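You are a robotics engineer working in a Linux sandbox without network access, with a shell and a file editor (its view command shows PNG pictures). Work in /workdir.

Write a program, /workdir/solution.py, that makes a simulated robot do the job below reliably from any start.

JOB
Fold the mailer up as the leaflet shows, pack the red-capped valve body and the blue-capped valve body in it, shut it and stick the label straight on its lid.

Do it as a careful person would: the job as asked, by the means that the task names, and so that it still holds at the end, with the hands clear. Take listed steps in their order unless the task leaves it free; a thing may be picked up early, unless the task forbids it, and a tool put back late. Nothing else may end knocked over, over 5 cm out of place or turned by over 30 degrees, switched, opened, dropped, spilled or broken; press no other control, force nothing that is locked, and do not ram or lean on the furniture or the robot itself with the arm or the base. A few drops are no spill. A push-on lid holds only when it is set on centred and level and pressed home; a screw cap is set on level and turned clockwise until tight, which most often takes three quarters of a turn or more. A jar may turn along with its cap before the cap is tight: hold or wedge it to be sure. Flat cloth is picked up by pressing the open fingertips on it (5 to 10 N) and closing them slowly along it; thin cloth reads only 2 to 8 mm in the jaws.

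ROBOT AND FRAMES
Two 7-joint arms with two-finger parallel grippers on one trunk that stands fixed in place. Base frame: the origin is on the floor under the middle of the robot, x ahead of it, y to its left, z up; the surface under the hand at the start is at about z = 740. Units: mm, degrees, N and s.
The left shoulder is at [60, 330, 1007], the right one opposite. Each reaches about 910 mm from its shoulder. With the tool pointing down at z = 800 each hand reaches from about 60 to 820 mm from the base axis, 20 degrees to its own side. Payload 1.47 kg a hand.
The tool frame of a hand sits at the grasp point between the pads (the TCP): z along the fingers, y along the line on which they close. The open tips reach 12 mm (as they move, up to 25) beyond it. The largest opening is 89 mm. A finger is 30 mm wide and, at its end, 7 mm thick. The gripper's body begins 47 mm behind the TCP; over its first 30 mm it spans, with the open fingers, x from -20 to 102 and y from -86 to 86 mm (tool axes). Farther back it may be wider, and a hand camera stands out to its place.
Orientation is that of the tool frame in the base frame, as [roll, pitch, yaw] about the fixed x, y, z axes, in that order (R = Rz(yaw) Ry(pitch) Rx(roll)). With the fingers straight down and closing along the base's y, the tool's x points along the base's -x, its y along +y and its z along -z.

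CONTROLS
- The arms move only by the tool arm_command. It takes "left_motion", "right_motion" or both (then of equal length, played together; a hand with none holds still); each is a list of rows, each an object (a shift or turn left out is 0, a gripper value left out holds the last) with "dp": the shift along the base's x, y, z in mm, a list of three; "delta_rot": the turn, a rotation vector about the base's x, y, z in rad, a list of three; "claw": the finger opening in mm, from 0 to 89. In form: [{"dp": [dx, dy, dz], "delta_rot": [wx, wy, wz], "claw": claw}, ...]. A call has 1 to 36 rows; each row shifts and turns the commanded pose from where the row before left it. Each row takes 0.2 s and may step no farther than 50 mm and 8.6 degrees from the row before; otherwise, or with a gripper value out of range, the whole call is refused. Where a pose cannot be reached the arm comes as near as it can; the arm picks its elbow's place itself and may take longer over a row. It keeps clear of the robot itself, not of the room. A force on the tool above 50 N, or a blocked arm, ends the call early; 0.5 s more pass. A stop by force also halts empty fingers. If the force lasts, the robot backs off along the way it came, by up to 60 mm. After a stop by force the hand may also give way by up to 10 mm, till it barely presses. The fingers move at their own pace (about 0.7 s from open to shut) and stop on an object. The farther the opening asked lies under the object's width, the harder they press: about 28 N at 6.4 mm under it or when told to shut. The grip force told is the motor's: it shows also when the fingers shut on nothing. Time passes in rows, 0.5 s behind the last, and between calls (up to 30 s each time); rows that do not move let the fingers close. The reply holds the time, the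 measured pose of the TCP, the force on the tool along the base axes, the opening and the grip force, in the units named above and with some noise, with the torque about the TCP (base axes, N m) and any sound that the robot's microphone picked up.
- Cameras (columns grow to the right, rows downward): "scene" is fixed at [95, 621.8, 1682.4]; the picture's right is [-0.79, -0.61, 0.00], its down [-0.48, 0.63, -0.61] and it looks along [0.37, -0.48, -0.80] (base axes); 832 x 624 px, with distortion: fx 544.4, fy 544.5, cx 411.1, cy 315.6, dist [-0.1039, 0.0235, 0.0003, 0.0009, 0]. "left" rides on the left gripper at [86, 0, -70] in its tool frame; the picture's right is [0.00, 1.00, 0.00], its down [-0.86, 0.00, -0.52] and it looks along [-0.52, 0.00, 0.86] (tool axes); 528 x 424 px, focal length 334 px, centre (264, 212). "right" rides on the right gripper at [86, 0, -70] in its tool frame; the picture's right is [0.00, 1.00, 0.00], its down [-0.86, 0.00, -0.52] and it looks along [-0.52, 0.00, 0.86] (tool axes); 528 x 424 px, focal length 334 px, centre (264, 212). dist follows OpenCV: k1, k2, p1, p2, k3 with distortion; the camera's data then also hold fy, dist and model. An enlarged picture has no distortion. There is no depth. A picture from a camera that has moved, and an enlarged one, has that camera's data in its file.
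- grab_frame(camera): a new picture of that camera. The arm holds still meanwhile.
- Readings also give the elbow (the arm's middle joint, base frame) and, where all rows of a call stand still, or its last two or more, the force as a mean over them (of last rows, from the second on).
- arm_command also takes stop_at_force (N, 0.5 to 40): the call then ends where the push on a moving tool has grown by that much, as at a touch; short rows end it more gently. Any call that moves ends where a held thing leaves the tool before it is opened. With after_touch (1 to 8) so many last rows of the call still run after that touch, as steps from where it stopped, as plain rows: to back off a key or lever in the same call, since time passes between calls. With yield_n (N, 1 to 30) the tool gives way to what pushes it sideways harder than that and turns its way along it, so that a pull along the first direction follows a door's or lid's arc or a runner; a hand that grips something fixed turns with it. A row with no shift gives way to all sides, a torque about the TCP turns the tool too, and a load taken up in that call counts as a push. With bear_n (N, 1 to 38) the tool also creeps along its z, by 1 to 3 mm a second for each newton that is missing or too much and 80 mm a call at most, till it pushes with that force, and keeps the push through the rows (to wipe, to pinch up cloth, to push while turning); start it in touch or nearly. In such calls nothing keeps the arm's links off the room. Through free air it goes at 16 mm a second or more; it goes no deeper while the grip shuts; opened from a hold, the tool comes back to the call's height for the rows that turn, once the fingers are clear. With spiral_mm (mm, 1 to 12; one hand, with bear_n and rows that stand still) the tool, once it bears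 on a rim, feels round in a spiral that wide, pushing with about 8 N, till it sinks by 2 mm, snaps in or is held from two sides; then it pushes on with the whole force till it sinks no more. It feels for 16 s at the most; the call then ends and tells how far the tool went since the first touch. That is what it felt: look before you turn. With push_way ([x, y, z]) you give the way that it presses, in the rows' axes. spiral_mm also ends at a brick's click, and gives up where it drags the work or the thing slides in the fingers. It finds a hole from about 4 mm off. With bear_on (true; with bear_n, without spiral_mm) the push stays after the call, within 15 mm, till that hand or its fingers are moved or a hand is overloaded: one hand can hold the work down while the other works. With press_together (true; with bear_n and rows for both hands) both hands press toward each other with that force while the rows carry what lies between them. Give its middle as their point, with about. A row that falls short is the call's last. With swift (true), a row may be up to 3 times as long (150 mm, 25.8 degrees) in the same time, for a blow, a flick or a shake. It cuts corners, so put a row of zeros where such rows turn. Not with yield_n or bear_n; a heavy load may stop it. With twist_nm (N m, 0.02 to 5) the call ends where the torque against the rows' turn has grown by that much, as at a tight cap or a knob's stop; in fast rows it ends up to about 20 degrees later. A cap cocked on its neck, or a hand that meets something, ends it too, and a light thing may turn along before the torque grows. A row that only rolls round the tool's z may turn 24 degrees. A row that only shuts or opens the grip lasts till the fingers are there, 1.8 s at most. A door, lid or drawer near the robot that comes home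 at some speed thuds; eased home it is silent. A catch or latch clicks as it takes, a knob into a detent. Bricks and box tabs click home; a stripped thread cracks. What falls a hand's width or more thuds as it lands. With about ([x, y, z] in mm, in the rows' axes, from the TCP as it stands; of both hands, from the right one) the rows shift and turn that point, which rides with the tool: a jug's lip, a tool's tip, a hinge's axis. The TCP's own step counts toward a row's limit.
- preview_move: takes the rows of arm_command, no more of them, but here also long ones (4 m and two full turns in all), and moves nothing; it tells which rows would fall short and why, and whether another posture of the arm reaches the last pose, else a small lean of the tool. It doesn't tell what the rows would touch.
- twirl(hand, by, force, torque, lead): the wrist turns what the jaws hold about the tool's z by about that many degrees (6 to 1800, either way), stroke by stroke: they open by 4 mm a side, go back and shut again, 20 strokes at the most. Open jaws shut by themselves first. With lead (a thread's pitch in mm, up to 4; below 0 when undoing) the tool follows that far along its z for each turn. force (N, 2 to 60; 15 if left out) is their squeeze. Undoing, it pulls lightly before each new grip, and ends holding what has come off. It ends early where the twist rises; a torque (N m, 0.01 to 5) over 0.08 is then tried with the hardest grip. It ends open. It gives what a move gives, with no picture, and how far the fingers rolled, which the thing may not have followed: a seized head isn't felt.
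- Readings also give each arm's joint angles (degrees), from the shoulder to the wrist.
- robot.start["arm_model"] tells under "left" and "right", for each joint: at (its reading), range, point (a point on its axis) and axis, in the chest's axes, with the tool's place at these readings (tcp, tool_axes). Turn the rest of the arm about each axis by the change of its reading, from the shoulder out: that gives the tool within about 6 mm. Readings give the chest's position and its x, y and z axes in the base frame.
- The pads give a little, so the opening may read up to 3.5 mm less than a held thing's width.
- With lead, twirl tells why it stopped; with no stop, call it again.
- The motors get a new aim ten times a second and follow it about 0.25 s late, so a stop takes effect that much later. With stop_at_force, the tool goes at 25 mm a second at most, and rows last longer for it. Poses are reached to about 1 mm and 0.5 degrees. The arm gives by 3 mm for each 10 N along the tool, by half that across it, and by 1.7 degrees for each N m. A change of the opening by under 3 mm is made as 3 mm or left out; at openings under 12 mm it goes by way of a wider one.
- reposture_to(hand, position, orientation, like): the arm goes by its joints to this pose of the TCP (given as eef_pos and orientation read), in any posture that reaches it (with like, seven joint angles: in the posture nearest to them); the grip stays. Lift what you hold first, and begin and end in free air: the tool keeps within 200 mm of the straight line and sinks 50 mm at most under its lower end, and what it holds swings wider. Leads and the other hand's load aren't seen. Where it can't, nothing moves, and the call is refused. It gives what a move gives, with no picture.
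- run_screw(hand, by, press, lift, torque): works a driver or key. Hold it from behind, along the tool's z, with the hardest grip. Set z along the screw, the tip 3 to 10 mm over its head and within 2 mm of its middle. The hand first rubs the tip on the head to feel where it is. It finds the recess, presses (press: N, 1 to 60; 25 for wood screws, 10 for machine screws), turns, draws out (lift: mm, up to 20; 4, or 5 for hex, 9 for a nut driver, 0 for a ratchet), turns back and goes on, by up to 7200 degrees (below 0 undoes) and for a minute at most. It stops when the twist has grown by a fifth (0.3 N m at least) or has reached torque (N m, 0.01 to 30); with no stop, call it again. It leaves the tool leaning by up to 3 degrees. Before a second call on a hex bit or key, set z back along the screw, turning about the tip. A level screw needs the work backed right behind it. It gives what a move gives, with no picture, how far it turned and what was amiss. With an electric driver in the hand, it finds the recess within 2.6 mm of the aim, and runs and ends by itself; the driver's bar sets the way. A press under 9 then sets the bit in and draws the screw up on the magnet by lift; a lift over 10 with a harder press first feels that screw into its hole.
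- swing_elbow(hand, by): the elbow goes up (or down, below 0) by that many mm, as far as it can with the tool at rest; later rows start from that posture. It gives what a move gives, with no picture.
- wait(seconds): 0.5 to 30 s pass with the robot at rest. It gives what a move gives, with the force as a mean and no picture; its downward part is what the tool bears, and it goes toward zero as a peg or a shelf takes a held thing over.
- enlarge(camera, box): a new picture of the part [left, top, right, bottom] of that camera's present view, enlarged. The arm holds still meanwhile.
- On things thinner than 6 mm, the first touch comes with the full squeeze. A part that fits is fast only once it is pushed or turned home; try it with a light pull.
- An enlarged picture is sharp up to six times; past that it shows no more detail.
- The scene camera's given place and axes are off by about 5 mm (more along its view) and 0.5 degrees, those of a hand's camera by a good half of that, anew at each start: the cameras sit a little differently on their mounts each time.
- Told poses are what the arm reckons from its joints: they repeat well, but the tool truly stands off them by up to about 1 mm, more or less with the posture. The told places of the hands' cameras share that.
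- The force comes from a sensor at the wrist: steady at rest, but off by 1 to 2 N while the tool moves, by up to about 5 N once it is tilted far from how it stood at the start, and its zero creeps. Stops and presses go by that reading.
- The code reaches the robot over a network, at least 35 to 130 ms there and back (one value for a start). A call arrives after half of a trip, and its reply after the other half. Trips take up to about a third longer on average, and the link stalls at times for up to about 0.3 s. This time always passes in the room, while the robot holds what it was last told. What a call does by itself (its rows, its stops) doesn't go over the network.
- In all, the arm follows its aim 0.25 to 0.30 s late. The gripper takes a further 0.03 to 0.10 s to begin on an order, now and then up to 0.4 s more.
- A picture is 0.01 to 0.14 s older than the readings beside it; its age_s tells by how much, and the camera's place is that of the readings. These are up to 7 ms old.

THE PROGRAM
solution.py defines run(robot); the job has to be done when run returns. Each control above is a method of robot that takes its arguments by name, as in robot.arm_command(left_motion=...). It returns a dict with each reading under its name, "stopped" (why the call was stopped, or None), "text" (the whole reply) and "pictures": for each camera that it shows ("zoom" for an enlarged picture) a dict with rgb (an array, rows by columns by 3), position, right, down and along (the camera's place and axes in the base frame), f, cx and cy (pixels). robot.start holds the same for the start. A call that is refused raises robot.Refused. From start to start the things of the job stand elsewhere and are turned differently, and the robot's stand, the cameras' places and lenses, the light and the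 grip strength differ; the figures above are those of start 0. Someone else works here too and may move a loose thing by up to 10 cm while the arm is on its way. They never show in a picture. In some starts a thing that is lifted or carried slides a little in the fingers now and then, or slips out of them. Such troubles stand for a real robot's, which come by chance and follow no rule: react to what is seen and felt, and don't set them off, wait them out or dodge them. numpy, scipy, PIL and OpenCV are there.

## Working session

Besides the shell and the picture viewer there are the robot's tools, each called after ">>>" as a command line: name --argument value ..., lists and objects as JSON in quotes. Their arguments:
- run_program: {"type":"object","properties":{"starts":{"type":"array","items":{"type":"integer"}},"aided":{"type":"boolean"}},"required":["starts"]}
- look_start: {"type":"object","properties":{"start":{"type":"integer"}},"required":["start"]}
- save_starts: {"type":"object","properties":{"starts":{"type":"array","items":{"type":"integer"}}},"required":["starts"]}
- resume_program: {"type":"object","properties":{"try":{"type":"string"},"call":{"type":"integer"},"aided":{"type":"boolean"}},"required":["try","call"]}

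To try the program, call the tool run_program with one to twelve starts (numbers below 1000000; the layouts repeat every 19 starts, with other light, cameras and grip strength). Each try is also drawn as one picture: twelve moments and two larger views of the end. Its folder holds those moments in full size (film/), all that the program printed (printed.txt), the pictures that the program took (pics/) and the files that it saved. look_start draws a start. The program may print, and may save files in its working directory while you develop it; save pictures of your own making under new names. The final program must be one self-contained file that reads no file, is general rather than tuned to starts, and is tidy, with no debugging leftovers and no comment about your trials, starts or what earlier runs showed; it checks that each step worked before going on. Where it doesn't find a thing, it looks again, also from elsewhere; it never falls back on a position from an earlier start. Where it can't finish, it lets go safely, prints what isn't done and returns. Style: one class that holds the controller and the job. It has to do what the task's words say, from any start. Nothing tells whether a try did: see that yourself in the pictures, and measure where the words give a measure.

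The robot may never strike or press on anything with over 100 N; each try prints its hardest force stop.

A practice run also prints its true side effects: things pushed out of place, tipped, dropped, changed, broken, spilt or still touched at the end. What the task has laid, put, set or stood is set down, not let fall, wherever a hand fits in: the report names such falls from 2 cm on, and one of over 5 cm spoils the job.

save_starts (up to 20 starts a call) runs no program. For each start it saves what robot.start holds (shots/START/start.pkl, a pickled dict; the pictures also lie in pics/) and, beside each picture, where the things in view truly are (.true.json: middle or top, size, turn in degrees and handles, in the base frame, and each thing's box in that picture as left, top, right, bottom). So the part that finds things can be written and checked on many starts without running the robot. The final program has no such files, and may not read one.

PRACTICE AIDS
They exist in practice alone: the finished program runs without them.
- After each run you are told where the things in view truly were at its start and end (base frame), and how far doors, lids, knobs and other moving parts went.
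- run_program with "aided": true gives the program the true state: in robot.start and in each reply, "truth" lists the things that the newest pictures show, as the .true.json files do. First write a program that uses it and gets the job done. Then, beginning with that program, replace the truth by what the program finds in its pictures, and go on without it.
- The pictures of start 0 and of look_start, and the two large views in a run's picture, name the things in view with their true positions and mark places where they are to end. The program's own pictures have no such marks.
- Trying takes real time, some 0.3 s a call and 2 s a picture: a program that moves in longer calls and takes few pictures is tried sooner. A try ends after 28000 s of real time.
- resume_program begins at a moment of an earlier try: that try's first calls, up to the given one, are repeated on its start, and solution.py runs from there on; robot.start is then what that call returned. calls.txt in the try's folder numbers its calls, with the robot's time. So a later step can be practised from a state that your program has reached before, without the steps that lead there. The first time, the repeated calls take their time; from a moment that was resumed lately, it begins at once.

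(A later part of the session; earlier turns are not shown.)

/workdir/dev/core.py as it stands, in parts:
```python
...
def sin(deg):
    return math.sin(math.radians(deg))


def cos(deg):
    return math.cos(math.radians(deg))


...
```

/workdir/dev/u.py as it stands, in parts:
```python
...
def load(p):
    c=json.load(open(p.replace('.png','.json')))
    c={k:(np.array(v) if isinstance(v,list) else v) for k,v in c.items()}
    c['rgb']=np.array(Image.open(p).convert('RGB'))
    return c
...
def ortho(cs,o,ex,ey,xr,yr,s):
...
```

View /tmp/leaf.png

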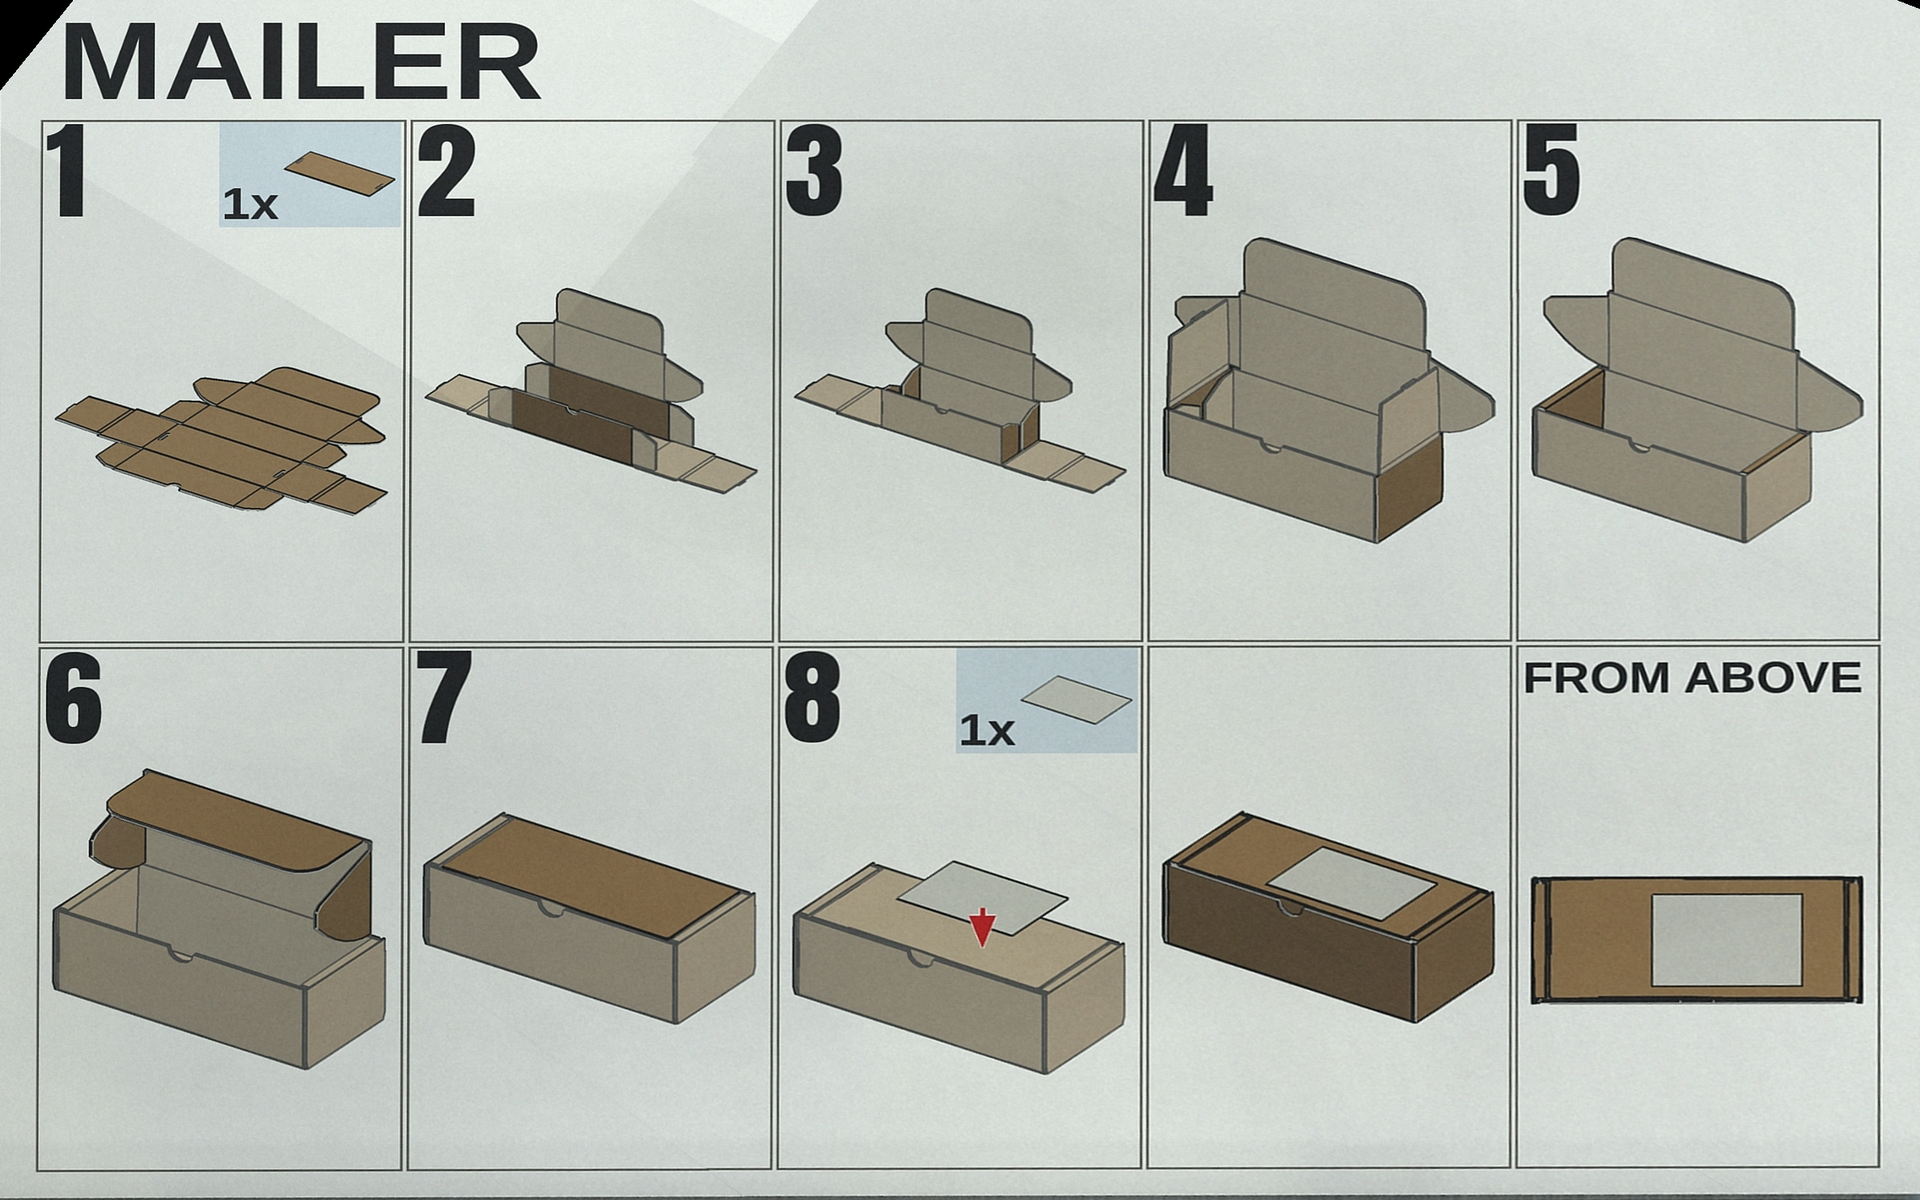

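>>> run_program --starts '[0]' --aided true

```text
start 0: the program ran to its end; ended at 280 s after 200 calls; force stops 0; side effects: none; picture: runs/035_start0/film.png
truly, at the start (base frame, mm): mailer middle [433.0, -18.0, 741.0], turned -91.0 degrees; red-capped valve body middle [501.0, 235.0, 767.0], turned 120.0 degrees; mailer inside top [437.0, -18.0, 743.0], turned -91.0 degrees; blue-capped valve body middle [385.0, 436.0, 767.0], turned 178.0 degrees; label middle [450.0, -371.0, 815.0], turned -93.0 degrees; mailer left inner wall middle [438.0, 209.0, 741.0], turned to -0.0 degrees (shut 90.0, open 0.0); mailer left wall top middle [437.0, 169.0, 741.0], turned to -0.0 degrees (shut 90.0, open 0.0); mailer right outer wall middle [429.0, -164.0, 741.0], turned to -0.0 degrees (shut 90.0, open 0.0); mailer left outer wall middle [436.0, 128.0, 741.0], turned to -0.0 degrees (shut 90.0, open 0.0); mailer right back ear middle [512.0, -145.0, 741.0], turned to 0.0 degrees (shut 90.0, open 0.0); mailer right wall top middle [428.0, -204.0, 741.0], turned to 0.0 degrees (shut 90.0, open 0.0); mailer left front ear middle [353.0, 110.0, 741.0], turned to -0.0 degrees (shut 90.0, open 0.0); mailer right front ear middle [347.0, -141.0, 741.0], turned to -0.0 degrees (shut 90.0, open 0.0); mailer right inner wall middle [427.0, -244.0, 741.0], turned to 0.0 degrees (shut 90.0, open 0.0); mailer left back ear middle [518.0, 106.0, 741.0], turned to 0.0 degrees (shut 90.0, open 0.0); mailer back wall middle [517.0, -20.0, 741.0], turned to -0.0 degrees (shut 90.0, open 0.0)
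truly, at the end (base frame, mm): mailer middle [432.0, -26.0, 741.0], turned -92.0 degrees; red-capped valve body middle [507.0, 239.0, 767.0], turned 109.0 degrees; mailer inside top [436.0, -26.0, 743.0], turned -92.0 degrees; blue-capped valve body middle [385.0, 436.0, 767.0], turned 178.0 degrees; label middle [468.0, -369.0, 815.0], turned -101.0 degrees; mailer right lid wing middle [538.0, -153.0, 841.0], turned to 0.5 degrees (shut 90.0, open 0.0); mailer right inner wall middle [425.0, -250.0, 755.0], turned to -0.3 degrees (shut 90.0, open 0.0); label feeder middle [515.0, -378.0, 777.0], turned -101.0 degrees; mailer right wall top middle [426.0, -212.0, 743.0], turned to 16.6 degrees (shut 90.0, open 0.0); mailer right front ear middle [396.0, -131.0, 780.0], turned to 86.3 degrees (shut 90.0, open 0.0); mailer right back ear middle [494.0, -153.0, 772.0], turned to -0.9 degrees (shut 90.0, open 0.0); mailer left inner wall middle [440.0, 201.0, 742.0], turned to 0.6 degrees (shut 90.0, open 0.0); mailer right outer wall middle [427.0, -171.0, 742.0], turned to 0.4 degrees (shut 90.0, open 0.0); mailer left wall top middle [439.0, 161.0, 742.0], turned to 0.6 degrees (shut 90.0, open 0.0); mailer left front ear middle [404.0, 83.0, 780.0], turned to 83.5 degrees (shut 90.0, open 0.0); mailer left lid wing middle [556.0, 92.0, 835.0], turned to -24.5 degrees (shut 90.0, open 0.0)
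truly, parts that move: mailer left inner wall turns from 90 (shut) to 0 (open) degrees: -0 at the start, -2.8 to 1.6 on the way, 0.6 at the end; mailer left wall top turns from 90 (shut) to 0 (open) degrees: -0 at the start, -3.2 to 3.1 on the way, 0.6 at the end; mailer right outer wall turns from 90 (shut) to 0 (open) degrees: -0 at the start, -1 to 3.1 on the way, 0.4 at the end; mailer left outer wall turns from 90 (shut) to 0 (open) degrees: -0 at the start, -11.7 to 12.4 on the way, 0 at the end; mailer right back ear turns from 90 (shut) to 0 (open) degrees: 0 at the start, -2.3 to 13.1 on the way, -0.9 at the end; mailer right wall top turns from 90 (shut) to 0 (open) degrees: 0 at the start, 0 to 16.6 on the way, 16.6 at the end; mailer left front ear turns from 90 (shut) to 0 (open) degrees: -0 at the start, -3.9 to 149.2 on the way, 83.5 at the end; mailer right front ear turns from 90 (shut) to 0 (open) degrees: -0 at the start, -1.1 to 149.4 on the way, 86.3 at the end
[431.0, -25.0, 743.0], -92.0, 1) bw=70 fw=90 lbe=11 lfe=86 llw=-25 low=1 rbe=-1 rfe=86
222  l [-103.1   -3.    26.5] F [ 0.2 -0.3  0.1] w 15.6
222 squeeze ([431.0, -25.0, 743.0], -92.0, 1) bw=70 fw=90 lbe=11 lfe=86 llw=-25 low=1 rbe=-1 rfe=86
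223  l [-103.5   -2.7   26.4] F [ 1.2 -2.1  2.6] w 8.4
223 squeeze ([431.0, -25.0, 743.0], -92.0, 1) bw=70 fw=90 lbe=11 lfe=84 llw=-25 low=1 rbe=-1 rfe=86
225 rolled ([431.0, -25.0, 743.0], -92.0, 1) bw=70 fw=90 lbe=11 lfe=84 llw=-25 low=1 l=-1 rbe=-1 rfe=86
233 travel left 24 [  54.2  -14.7  -25.7  152.3   62.6   32.8 -118. ]
240 pinch l [-20.2 -46.6  50.9] F [-0.1 -1.6  0. ] w 2.9
240 travel right 25 [  10.6  -15.7  -34.1  139.3   34.6   74.2 -125.1]
245  r [243.1 -20.   61.6] F [-0.4 -0.6 -0.2] w 0.0
245 under ([433.0, -18.0, 773.0], -92.0, 15) bw=54 fw=90 lbe=18 lfe=84 low=12 lwt=2 rfe=86 riw=1 rwt=1
250  r [161.4 -19.9 116.5] F [-0.2 -0.4 -0.2] w 0.0
250 curl ([432.0, -26.0, 742.0], -92.0, 0) bw=58 fw=90 lbe=12 lfe=84 rbe=-1 rfe=86 row=1 rwt=17
251  r [ 97.2 -20.  118.9] F [ 0.  -0.4 -0.1] w 0.0
251 curl ([432.0, -26.0, 742.0], -92.0, 0) bw=58 fw=90 lbe=12 lfe=84 l=-1 rbe=-1 rfe=86 row=1 rwt=17
253  r [ 55.8 -19.4  79.5] F [-0.3 -0.6  0. ] w 0.0
253 curl ([432.0, -26.0, 742.0], -92.0, 0) bw=58 fw=90 lbe=12 lfe=84 l=-1 rbe=-1 rfe=86 row=1 rwt=17
258 sprung ([432.0, -25.0, 742.0], -92.0, 0) bw=58 fw=90 lbe=12 lfe=84 llw=-25 lwt=1 l=-1 rfe=86 row=1
258 travel right 8 [  32.7  -18.9  -21.6  141.5    1.1   54.2 -166.7]
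265  r [91.4 -1.5 87.8] F [ 0.  -0.3 -0.3] w 50.4
265 over ([432.0, -26.0, 742.0], -92.0, 0) bw=58 fw=90 lbe=12 lfe=84 l=-1 rbe=-1 rfe=86 row=1 rwt=17
266  r [94.1 -1.1 30.4] F [ 0.3 -0.4 -0.3] w 50.4
266 over ([432.0, -26.0, 742.0], -92.0, 0) bw=58 fw=90 lbe=12 lfe=84 rbe=-1 rfe=86 row=1 rwt=17
267  r [97.7 -1.4 26.4] F [-0.1 -0.4 -0.4] w 36.3
267 squeeze ([432.0, -26.0, 742.0], -92.0, 0) bw=58 fw=90 lbe=12 lfe=84 l=-1 rbe=-1 rfe=86 row=1 rwt=17
269  r [100.6  -1.6  26. ] F [-0.1 -0.  -0.4] w 24.4
269 squeeze ([432.0, -26.0, 742.0], -92.0, 0) bw=58 fw=90 lbe=12 lfe=84 l=-1 rbe=-1 rfe=87 row=1 rwt=17
270  r [103.1  -1.1  25.8] F [ 0.  -0.1 -0.5] w 15.2
270 squeeze ([432.0, -26.0, 742.0], -92.0, 0) bw=58 fw=90 lbe=12 lfe=84 l=-1 rbe=-1 rfe=90 row=1 rwt=17
271  r [104.   -1.2  26.2] F [ 0.7  0.1 -0.3] w 7.7
271 squeeze ([432.0, -25.0, 742.0], -92.0, 0) bw=58 fw=90 lbe=12 lfe=84 l=-1 rbe=-1 rfe=95 rwt=17
273 rolled ([432.0, -26.0, 742.0], -92.0, 0) bw=58 fw=90 lbe=12 lfe=84 lwt=1 l=-1 rbe=-1 rfe=86 rwt=17
```

```bash
cd /workdir; dev/p 150 | head -120
```

```text
2  ([433.0, -18.0, 741.0], -91.0, 0) 
2 travel right 22 [ 41.   13.2  -2.8 118.4   0.8  48.4  38.8]
11 SHORT right [-5.4 -1.6 -3.7] [41.9, 11.6, -2.2, 122.0, 1.0, 46.5, 39.4]
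14 dragged ([421.0, -15.0, 742.0], -92.0, 0) 
14 ease 23 24 159
14 ease 22 24 156
14 travel left 23 [ 29.3 -27.9   2.6 152.   -0.   53.7 -60.3]
17 travel right 24 [ 27.3  14.    1.3 110.3   8.8  70.6  26.6]
23  r [ 4.6 23.4  6. ] F [ 8.6 -7.9 34.8] w 89.5
26 touch l [-45.1 -87.2   2. ] F [0.3 0.1 0. ] w 88.9
29 edge l [-45.2 -75.7   1.4] F [-1.9 -8.1  5. ] w 89.1
31 5 l [-46.4 -74.1   8.5] F [-1.7 -6.6 -0.6] w 88.9
32 14 l [-46.7 -72.1  20.6] F [-1.1 -8.1 -1.9] w 89.1
34 26 l [-47.2 -68.2  36.3] F [ -1.3 -10.5  -1. ] w 89.1
35 40 l [-46.1 -52.5  56.4] F [-0.1 -0.4 -0.8] w 88.9
37 sprung ([425.0, -13.0, 741.0], -92.0, 0) fw=9 row=1
39 scoop l [-45.  -76.4  38.1] F [-0.7 -2.1 -3.3] w 88.9
44 over l [-43.9   4.5  51. ] F [-0.4 -2.8 -0.1] w 12.8
44  r [ 3.4 27.3  5.6] F [ 4.9 -3.2 35. ] w 89.5
44 over ([426.0, -13.0, 741.0], -93.0, 0) fw=134
48 SHORT right [-3.9 -2.5 -8.5] [30.2, 19.7, 4.6, 104.7, 9.3, 69.5, 32.3]
52 done ([424.0, -14.0, 742.0], -92.0, 0) 
52 travel left 10 [  19.4  -23.9   -9.   162.9   67.6   45.2 -139. ]
61 pinch l [-87.3 -46.4  56.2] F [-0.8 -1.4  1.2] w 3.3
61 travel right 19 [  0.2  30.6   0.3  97.7  33.3  66.4 -35. ]
67 pin r [ 49.8 180.1   2.7] F [ 7.7 -8.2 24.4] w 0.0
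69  l [-88.  -23.5  95. ] F [-1.  -3.7 -0.2] w 3.3
69  ([429.0, -15.0, 768.0], -92.0, 18) bw=8 fw=90 liw=-1 low=-4 lwt=-1 l=10
70  l [-90.8  10.  125.3] F [-8.3 -9.9  4.1] w 4.0
70  ([442.0, -12.0, 789.0], -93.0, 38) bw=24 fw=81 lfe=-1 liw=-3 low=-7 lwt=-3 l=15
73  l [-90.1  74.7 140.5] F [-4.1 -4.3  4.2] w 3.5
73  ([471.0, -14.0, 790.0], -93.0, 83) bw=82 fw=43 lfe=-1 low=-6 lwt=-3 l=2
75  l [-89.4 137.4 121.9] F [-2.8  0.   9.7] w 3.5
75  ([499.0, -15.0, 782.0], -93.0, 120) bw=119 fw=14 lfe=-1 low=-12
75  r [ 49.  183.6   2.7] F [ 6.8 -4.1 25.4] w 0.0
80 pitched ([500.0, -15.0, 782.0], -93.0, 120) bw=120 fw=14 lfe=-1 low=-12
84 SHORT right [-4.6  0.2 -9.6] [-0.7, 30.9, 1.7, 98.8, 32.6, 65.2, -34.8]
86 down ([424.0, -15.0, 742.0], -92.0, 0) bw=56 fw=89 liw=-1 low=1 lwt=-1 l=2
93  l [-88.4  -3.5  38.4] F [-1.4 -4.  13.6] w 4.0
93 front ([424.0, -15.0, 744.0], -92.0, 2) bw=51 fw=139 lbe=-2 lfe=-4 l=2
96 back ([425.0, -16.0, 742.0], -92.0, 0) bw=52 fw=103 lbe=-1 l=2
99  r [-5.  90.8 56.9] F [-0.2 -0.5  0.9] w 0.0
99 under ([424.0, -17.0, 742.0], -92.0, 0) bw=70 fw=103 lbe=-1 l=2
100  r [-4.7 80.  63.8] F [0.1 0.  0.4] w 0.0
100 76 ([424.0, -17.0, 742.0], -92.0, 0) bw=75 fw=103 lbe=-1 l=2
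102  r [-4.5 67.5 68.9] F [0.2 0.  0.6] w 0.0
102 86 ([424.0, -17.0, 743.0], -92.0, 1) bw=84 fw=104 lbe=-1 l=2
102  r [-4.3 54.9 70.9] F [0.6 0.7 0.7] w 0.0
102 96 ([423.0, -17.0, 743.0], -92.0, 2) bw=92 fw=105 lbe=-1 l=2
104  r [-4.1 41.2 71.8] F [0.4 1.6 2.3] w 0.0
104 106 ([421.0, -17.0, 745.0], -93.0, 4) bw=100 fw=103 lbe=-1 llw=-9
105  r [-3.5 30.9 70. ] F [2.  3.1 3.3] w 0.0
105 116 ([420.0, -17.0, 745.0], -93.0, 4) bw=107 fw=97 lbe=-1 lfe=-1 llw=-11 l=-1
106  r [-3.4 20.  65.7] F [1.7 4.1 3.9] w 0.0
106 126 ([418.0, -18.0, 745.0], -94.0, 4) bw=116 fw=90 lbe=-1 lfe=-2 llw=-18 l=-4
107  r [-3.1  9.9 59.2] F [1.3 4.9 4.1] w 0.0
107 136 ([416.0, -18.0, 744.0], -94.0, 3) bw=125 fw=83 lbe=-1 lfe=-2 llw=-20 l=-8
108  r [-3.1  0.6 50.1] F [2.1 5.2 3.8] w 0.0
108 146 ([415.0, -19.0, 743.0], -95.0, 1) bw=135 fw=81 lbe=-1 lfe=-2 llw=-43 l=-6 rbe=-1 tf=-1
114  l [-86.8 -60.8  55.1] F [-2.6 -6.9  0.9] w 3.5
114 over ([415.0, -19.0, 742.0], -95.0, 1) bw=135 fw=81 lbe=-2 lfe=-2 llw=-43 l=-6 rbe=-1 tf=-1
119 SHORT left [ 2.7 -2.9  4.1] [23.9, 2.2, -4.3, 150.0, 82.0, 44.4, -144.1]
122 done ([428.0, -18.0, 745.0], -92.0, 4) bw=136 fw=84 lbe=-3 lfe=-1 llw=-48 low=1 l=-14 tf=-1
122  ([428.0, -18.0, 745.0], -92.0, 4) bw=136 fw=84 lbe=-3 lfe=-1 llw=-48 low=1 l=-14 tf=-1
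126 SHORT left [-3.2  2.5 -4.2] [17.4, -12.5, -9.4, 152.1, 60.5, 53.5, -127.5]
126 free ([432.0, -22.0, 741.0], -92.0, 0) bw=77 fw=80 lbe=-1 lfe=-1 llw=-25 l=-1 tf=-1
126 travel left 25 [  29.3  -13.    -1.8  151.6   67.9   38.  -121.2]
134 pinch l [-19.5 -46.5  51.8] F [ 0.5 -1.2  0.1] w 2.9
134 travel right 24 [   3.3  -19.4   -8.2  151.8   49.9   61.4 -122.9]
143  r [131.3  -4.8  21.3] F [ 0.5 -3.3  0.1] w 32.3
143 ears ([437.0, -20.0, 743.0], -90.0, 1) bw=74 fw=88 lbe=-1 lfe=-1 low=-1 rbe=-1 rfe=48
146  r [134.    8.4  22.9] F [ 3.6  5.7 -0.9] w 33.2
146 ears ([425.0, -24.0, 742.0], -94.0, 0) bw=104 fw=92 lfe=-1 llw=-25 l=-1 rbe=13 rfe=21 row=-1
149  r [131.5   2.1  21.9] F [ 1.5 -1.6  0.8] w 46.4
149 ears ([433.0, -22.0, 742.0], -91.0, 0) bw=75 fw=90 lbe=-1 lfe=-1 rbe=-1 rfe=56 rwt=1
150  r [106.    2.6  21.6] F [ 1.8 -0.1  0. ] w 43.6
150 ears ([432.0, -22.0, 742.0], -92.0, 0) bw=74 fw=90 lbe=-1 lfe=-1 rbe=-1 rfe=119 rwt=1
151  r [81.1  0.9 21.4] F [0.8 0.  0.3] w 35.2
151 ears ([432.0, -23.0, 742.0], -92.0, 1) bw=74 fw=89 lbe=-1 lfe=-1 rbe=-1 rfe=149 rwt=1
159 ears done ([432.0, -23.0, 742.0], -92.0, 1) bw=73 fw=89 lbe=-1 lfe=-1 l=-1 rbe=-1 rfe=86 rwt=1
163 travel right 23 [  25.3  -19.    -3.2  157.1   66.    38.5 -120.6]
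169 pinch r [ 19.  -46.1  51.4] F [-0.8 -0.6  0. ] w 2.9
169 travel left 25 [  24.2  -15.8  -20.9  148.2   49.5   56.7 -120. ]
176  l [-130.2   -6.    20.9] F [-1.4 -3.8 -0.6] w 32.3
176 ears ([436.0, -26.0, 743.0], -94.0, 1) bw=72 fw=88 lbe=-1 lfe=45 llw=-25 rbe=-1 rfe=86
179  l [-129.5    3.4   21.7] F [-0.4 -1.2 -0.9] w 31.9
179 ears ([433.0, -24.0, 742.0], -93.0, 1) bw=71 fw=89 lbe=9 lfe=19 llw=-25 rbe=-1 rfe=86
182  l [-129.9    1.5   21.6] F [-2.4 -2.1 -0.2] w 46.0
182 ears ([434.0, -27.0, 742.0], -93.0, 0) bw=70 fw=90 lbe=11 lfe=50 llw=-25 rbe=-1 rfe=86
183  l [-105.7    1.9   21.9] F [-3.3 -1.3 -0.3] w 43.1
183 ears ([433.0, -26.0, 743.0], -93.0, 1) bw=70 fw=89 lbe=11 lfe=111 llw=-25 rbe=-1 rfe=86
184  l [-80.3   0.8  21.3] F [-1.7 -0.6 -0.1] w 36.1
184 ears ([433.0, -24.0, 743.0], -93.0, 1) bw=70 fw=89 lbe=11 lfe=149 llw=-25 rbe=-1 rfe=86
191 ears done ([433.0, -24.0, 742.0], -93.0, 1) bw=70 fw=89 lbe=11 lfe=86 llw=-25 l=-1 rbe=-1 rfe=86
191 travel left 25 [   6.7  -10.9  -23.2  136.5   39.9   74.3 -126. ]
196  l [-242.5  -20.5   62. ] F [-1.7 -0.9 -0.1] w 0.0
196 under ([432.0, -36.0, 770.0], -92.0, 10) bw=70 fw=90 lfe=86 liw=-2 low=-5 lwt=-2 l=-1 rbe=-1 rfe=86 row=3
201  l [-161.2  -20.3  116. ] F [-0.4 -1.2 -0.7] w 0.0
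201 curl ([431.0, -25.0, 744.0], -92.0, 1) bw=70 fw=90 lbe=11 lfe=86 llw=-25 low=1 rbe=-1 rfe=86
203  l [-97.5 -20.8 118.7] F [-0.4 -1.  -0.6] w 0.0
203 curl ([431.0, -25.0, 743.0], -92.0, 1) bw=70 fw=90 lbe=11 lfe=86 llw=-25 low=1 l=-1 rbe=-1 rfe=86
205  l [-54.8 -20.1  79.7] F [-0.1 -0.6 -0.1] w 0.0
205 curl ([431.0, -25.0, 743.0], -92.0, 1) bw=70 fw=90 lbe=11 lfe=86 llw=-25 low=1 l=-1 rbe=-1 rfe=86
210 sprung ([431.0, -25.0, 743.0], -92.0, 1) bw=70 fw=90 lbe=11 lfe=86 llw=-25 l=-1 rbe=-1 rfe=86 rwt=1
210 travel left 6 [  33.2  -12.8  -16.7  136.6    5.1   53.7 -168.1]
216  l [-92.   -2.7  88. ] F [ 0.2 -0.1  0.3] w 50.4
216 over ([431.0, -25.0, 743.0], -92.0, 1) bw=70 fw=90 lbe=11 lfe=86 llw=-25 low=1 l=-1 rbe=-1 rfe=86
218  l [-94.3  -3.1  29.3] F [0.3 0.2 0.2] w 50.4
218 over ([431.0, -25.0, 743.0], -92.0, 1) bw=70 fw=90 lbe=11 lfe=86 llw=-25 low=1 rbe=-1 rfe=86
219  l [-98.1  -2.5  25.8] F [ 0.  -0.2  0. ] w 35.6
219 squeeze ([431.0, -25.0, 743.0], -92.0, 1) bw=70 fw=90 lbe=11 lfe=86 llw=-25 low=1 rbe=-1 rfe=86
220  l [-101.    -2.3   25.2] F [-0.1 -0.   0. ] w 24.4
220 squeeze ([431.0, -25.0, 743.0], -92.0, 1) bw=70 fw=90 lbe=11 lfe=86 llw=-25 low=1 rbe=-1 rfe=86
222  l [-103.1   -3.    26.5] F [ 0.2 -0.3  0.1] w 15.6
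222 squeeze ([431.0, -25.0, 743.0], -92.0, 1) bw=70 fw=90 lbe=11 lfe=86 llw=-25 low=1 rbe=-1 rfe=86
223  l [-103.5   -2.7   26.4] F [ 1.2 -2.1  2.6] w 8.4
223 squeeze ([431.0, -25.0, 743.0], -92.0, 1) bw=70 fw=90 lbe=11 lfe=84 llw=-25 low=1 rbe=-1 rfe=86
225 rolled ([431.0, -25.0, 743.0], -92.0, 1) bw=70 fw=90 lbe=11 lfe=84 llw=-25 low=1 l=-1 rbe=-1 rfe=86
233 travel left 24 [  54.2  -14.7  -25.7  152.3   62.6   32.8 -118. ]
240 pinch l [-20.2 -46.6  50
```

View /workdir/runs/035_start0/film.png

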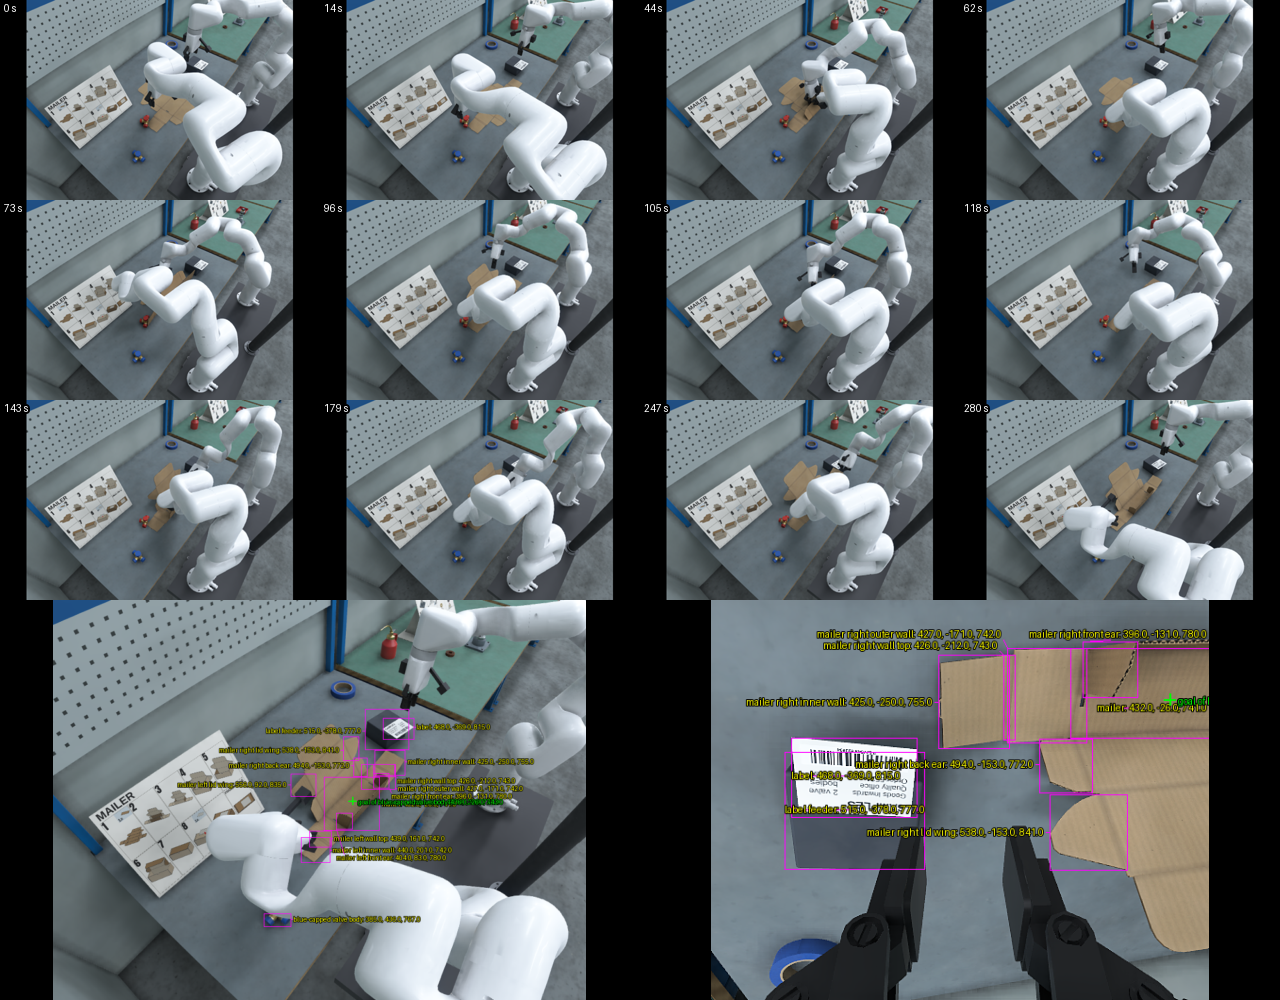

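```bash
cd /workdir; ls runs/035_start0/pics | head -50 | tr '\n' ' '; ls shots/0 shots/0/pics; python3 - <<'E'
import json,glob
for s in (0,3,11):
    for f in glob.glob(f'/workdir/shots/{s}/pics/*scene.true.json'):
        for t in json.load(open(f)):
            if 'valve' in t['name'] or 'label' in t['name'] or 'inside' in t['name']: print(s,t)
E
cat dev/u.py dev/mont.py
```

```text
000_left.json 000_left.png 000_right.json 000_right.png 000_scene.json 000_scene.png 002_scene.json 002_scene.png 011_scene.json 011_scene.png 029_scene.json 029_scene.png 034_scene.json 034_scene.png 039_scene.json 039_scene.png 052_scene.json 052_scene.png 054_scene.json 054_scene.png 056_scene.json 056_scene.png 058_scene.json 058_scene.png 060_zoom.json 060_zoom.png 065_zoom.json 065_zoom.png 069_zoom.json 069_zoom.png 072_scene.json 072_scene.png 074_zoom.json 074_zoom.png 076_scene.json 076_scene.png 078_scene.json 078_scene.png 080_scene.json 080_scene.png 082_scene.json 082_scene.png 084_scene.json 084_scene.png 086_scene.json 086_scene.png 088_scene.json 088_scene.png 090_scene.json 090_scene.png shots/0:
pics
start.pkl

shots/0/pics:
000_left.json
000_left.png
000_left.true.json
000_right.json
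000_right.png
000_right.true.json
000_scene.json
000_scene.png
000_scene.true.json
import json,glob,numpy as np,cv2,os
from PIL import Image
def load(p):
    c=json.load(open(p.replace('.png','.json')))
    c={k:(np.array(v) if isinstance(v,list) else v) for k,v in c.items()}
    c['rgb']=np.array(Image.open(p).convert('RGB'))
    return c
def proj(c,P):
    P=np.asarray(P,float)-c['position']
    z=P@c['along']; x=P@c['right']/z; y=P@c['down']/z
    if 'dist' in c:
        k1,k2,p1,p2,k3=c['dist']; r=x*x+y*y; g=1+k1*r+k2*r*r+k3*r**3
        x,y=x*g+2*p1*x*y+p2*(r+2*x*x), y*g+p1*(r+2*y*y)+2*p2*x*y
    return np.stack([c['f']*x+c['cx'],c.get('fy',c['f'])*y+c['cy']],-1),z
def ray(c,u,v):
    d=c['along']+c['right']*(u-c['cx'])/c['f']+c['down']*(v-c['cy'])/c['f']
    return d/np.linalg.norm(d)
def hit(c,u,v,z):
    d=ray(c,u,v); return c['position']+d*(z-c['position'][2])/d[2]
def ortho(cs,o,ex,ey,xr,yr,s):
    X,Y=np.meshgrid(np.arange(xr[0],xr[1],1/s),np.arange(yr[0],yr[1],1/s))
    P=np.asarray(o)+X[...,None]*np.asarray(ex)+Y[...,None]*np.asarray(ey)
    out=np.zeros(X.shape+(3,),np.uint8)
    for c in cs:
        uv,z=proj(c,P); h,w=c['rgb'].shape[:2]
        ok=(uv[...,0]>1)&(uv[...,0]<w-2)&(uv[...,1]>1)&(uv[...,1]<h-2)&(z>0)
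        im=cv2.remap(c['rgb'],uv[...,0].astype('f4'),uv[...,1].astype('f4'),cv2.INTER_CUBIC)
        out[ok]=im[ok]
    return out
import sys
from PIL import Image
def mont(fs,out,cols=3,w=None,gain=1):
    ims=[Image.open(f).convert('RGB') for f in fs]
    w=w or ims[0].width; h=int(w*ims[0].height/ims[0].width)
    rows=(len(ims)+cols-1)//cols
    W=Image.new('RGB',(w*cols,h*rows))
    for j,im in enumerate(ims): W.paste(im.resize((w,h),Image.LANCZOS).point(lambda v:min(255,int(255*(v/255)**(1/gain)))),((j%cols)*w,(j//cols)*h))
    W.save(out)
if __name__=='__main__':
    mont(sys.argv[4:],'/tmp/m.png',int(sys.argv[1]),int(sys.argv[2]),float(sys.argv[3]))Traceback (most recent call last):
  File "<stdin>", line 5, in <module>
TypeError: string indices must be integers, not 'str'
```

```bash
cd /workdir; python3 - <<'E'
import json,glob
d=json.load(open('shots/0/pics/000_scene.true.json'))
print(type(d), list(d)[:5])
for k,v in d.items():
    if isinstance(v,list):
        for t in v:
            if isinstance(t,dict) and ('valve' in t['name'] or 'label' in t['name'] or 'inside' in t['name'] or t['name']=='mailer'): print(t)
    else: print(k,v)
import numpy as np
from PIL import Image
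out=[]
for s in range(19):
    for cam in ('left','right'):
        d=json.load(open(f'shots/{s}/pics/000_{cam}.true.json'))
        L=[v for v in d.values() if isinstance(v,list)][0]
        for t in L:
            if 'valve' in t['name']:
                b=t.get('box') or t.get('box_px')
                if b and b[0]>3 and b[1]>3 and b[2]<524 and b[3]<420:
                    im=Image.open(f'shots/{s}/pics/000_{cam}.png').convert('RGB'); c=((b[0]+b[2])/2,(b[1]+b[3])/2)
                    out.append(im.crop((c[0]-60,c[1]-60,c[0]+60,c[1]+60)).resize((300,300),Image.LANCZOS))
print(len(out))
W=Image.new('RGB',(1200,300*((min(len(out),8)+3)//4)))
for i,im in enumerate(out[:8]): W.paste(im,(i%4*300,i//4*300))
W.save('/tmp/m.png')
E
```

```text
<class 'dict'> ['time_s', 'things']
time_s 0.0
{'name': 'mailer', 'centre': [433.0, -18.0, 741.0], 'size': [216.0, 93.0, 3.0], 'yaw': -91.0, 'tilt': 0, 'foot_top_z': [740.0, 743.0], 'box': [421, 304, 500, 362]}
{'name': 'red-capped valve body', 'centre': [501.0, 235.0, 767.0], 'size': [78.0, 54.0, 54.0], 'yaw': 120.0, 'tilt': 0, 'foot_top_z': [740.0, 794.0], 'box': [354, 359, 384, 399]}
{'name': 'mailer inside', 'top': [437.0, -18.0, 743.0], 'size': [172.0, 66.0], 'yaw': -91.0}
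{'name': 'blue-capped valve body', 'centre': [385.0, 436.0, 767.0], 'size': [78.0, 54.0, 54.0], 'yaw': 178.0, 'tilt': 0, 'foot_top_z': [740.0, 794.0], 'box': [329, 467, 371, 509]}
{'name': 'label', 'centre': [450.0, -371.0, 815.0], 'size': [100.0, 70.0, 0.0], 'yaw': -93.0, 'tilt': 0, 'foot_top_z': [815.0, 816.0], 'box': [522, 186, 569, 219]}
28
```

View /tmp/m.png

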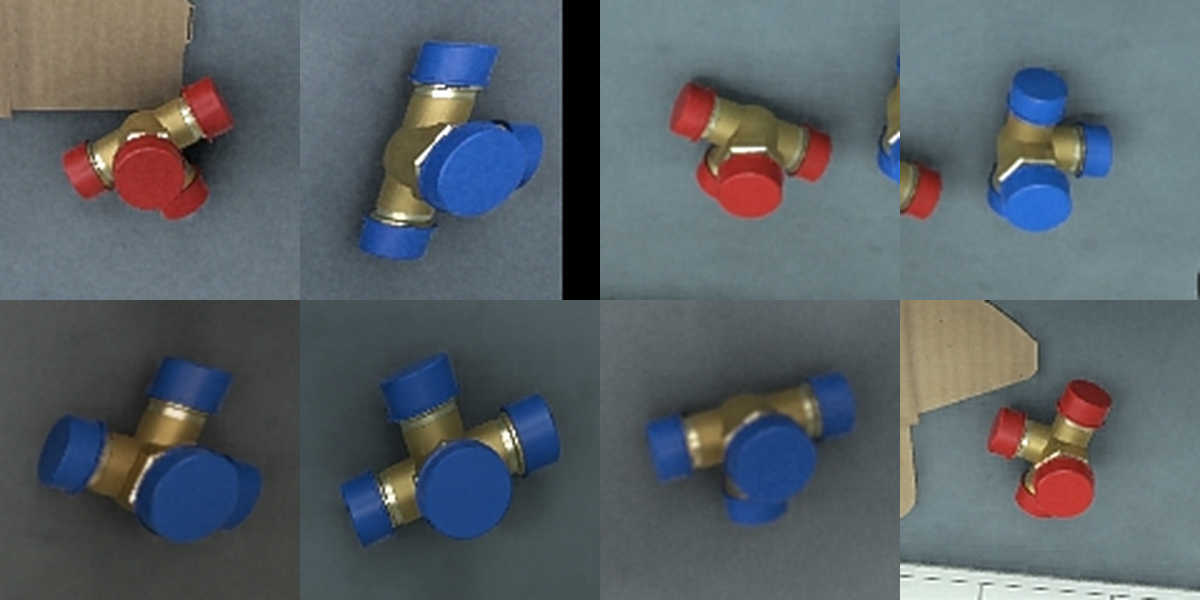

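```bash
cd /workdir; cat > /tmp/v.py <<'E'
from u import *
out=[]
for s in range(19):
    for cam in ('left',):
        f=f'shots/{s}/pics/000_{cam}.png'
        c=load(f)
        for t in json.load(open(f.replace('.png','.true.json')))['things']:
            b=t['box'] if 'box' in t else None
            if 'valve' in t['name'] and b[0]>3 and b[1]>3 and b[2]<524 and b[3]<420:
                a=np.radians(t['yaw']); ex=np.array([np.cos(a),np.sin(a),0]); ey=np.array([np.sin(a),-np.cos(a),0])
                d=np.linalg.norm(c['position'][:2]-t['centre'][:2])
                ims=[]
                for z in (794,754):
                    im=ortho([c],[*t['centre'][:2],z],ex,ey,(-50,50),(-50,50),3)
                    for k in range(0,301,30):
                        im[k:k+1,::3]=255; im[::3,k:k+1]=255
                    ims.append(im)
                out.append((d,np.vstack(ims),t['size'],s))
out.sort(key=lambda o:o[0]); print([(round(o[0]),o[2],o[3]) for o in out])
Image.fromarray(np.hstack([o[1] for o in out[:4]])).save('/tmp/m.png')
E
dev/g /tmp/v.py
```

```text
Traceback (most recent call last):
  File "/tmp/v.py", line 9, in <module>
    if 'valve' in t['name'] and b[0]>3 and b[1]>3 and b[2]<524 and b[3]<420:
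                                ~^^^
TypeError: 'NoneType' object is not subscriptable
```

View /tmp/m.png

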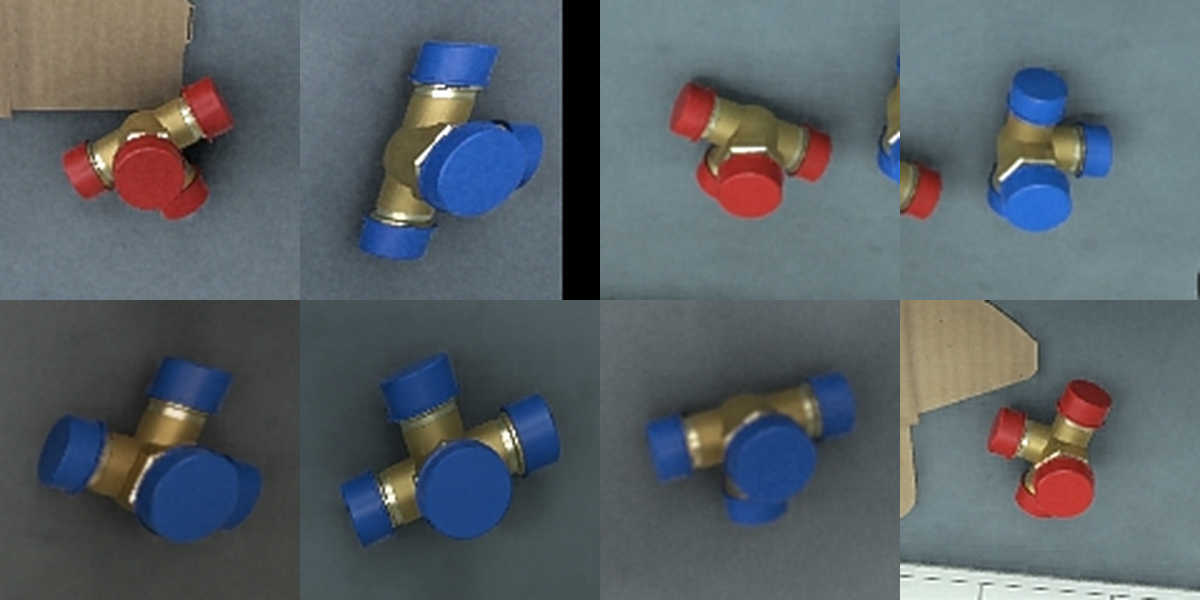

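```bash
cd /workdir; sed -i "s/if 'valve' in t\['name'\] and b\[0\]/if b and 'valve' in t['name'] and b[0]/" /tmp/v.py; dev/g /tmp/v.py
```

```text
[(71, [78.0, 54.0, 54.0], 11), (78, [78.0, 54.0, 54.0], 3), (113, [78.0, 54.0, 54.0], 12), (126, [78.0, 54.0, 54.0], 17), (146, [78.0, 54.0, 54.0], 16), (168, [78.0, 54.0, 54.0], 2), (173, [78.0, 54.0, 54.0], 4), (173, [78.0, 54.0, 54.0], 9), (175, [78.0, 54.0, 54.0], 18), (180, [78.0, 54.0, 54.0], 0), (197, [78.0, 54.0, 54.0], 10), (199, [78.0, 54.0, 54.0], 5), (210, [78.0, 54.0, 54.0], 8), (217, [78.0, 54.0, 54.0], 6), (226, [78.0, 54.0, 54.0], 0), (248, [78.0, 54.0, 54.0], 15), (253, [78.0, 54.0, 54.0], 5), (259, [78.0, 54.0, 54.0], 14), (288, [78.0, 54.0, 54.0], 7), (303, [78.0, 54.0, 54.0], 1), (305, [78.0, 54.0, 54.0], 8), (306, [78.0, 54.0, 54.0], 10), (318, [78.0, 54.0, 54.0], 1), (334, [78.0, 54.0, 54.0], 12), (339, [78.0, 54.0, 54.0], 17), (346, [78.0, 54.0, 54.0], 7), (349, [78.0, 54.0, 54.0], 14), (363, [78.0, 54.0, 54.0], 11)]
```

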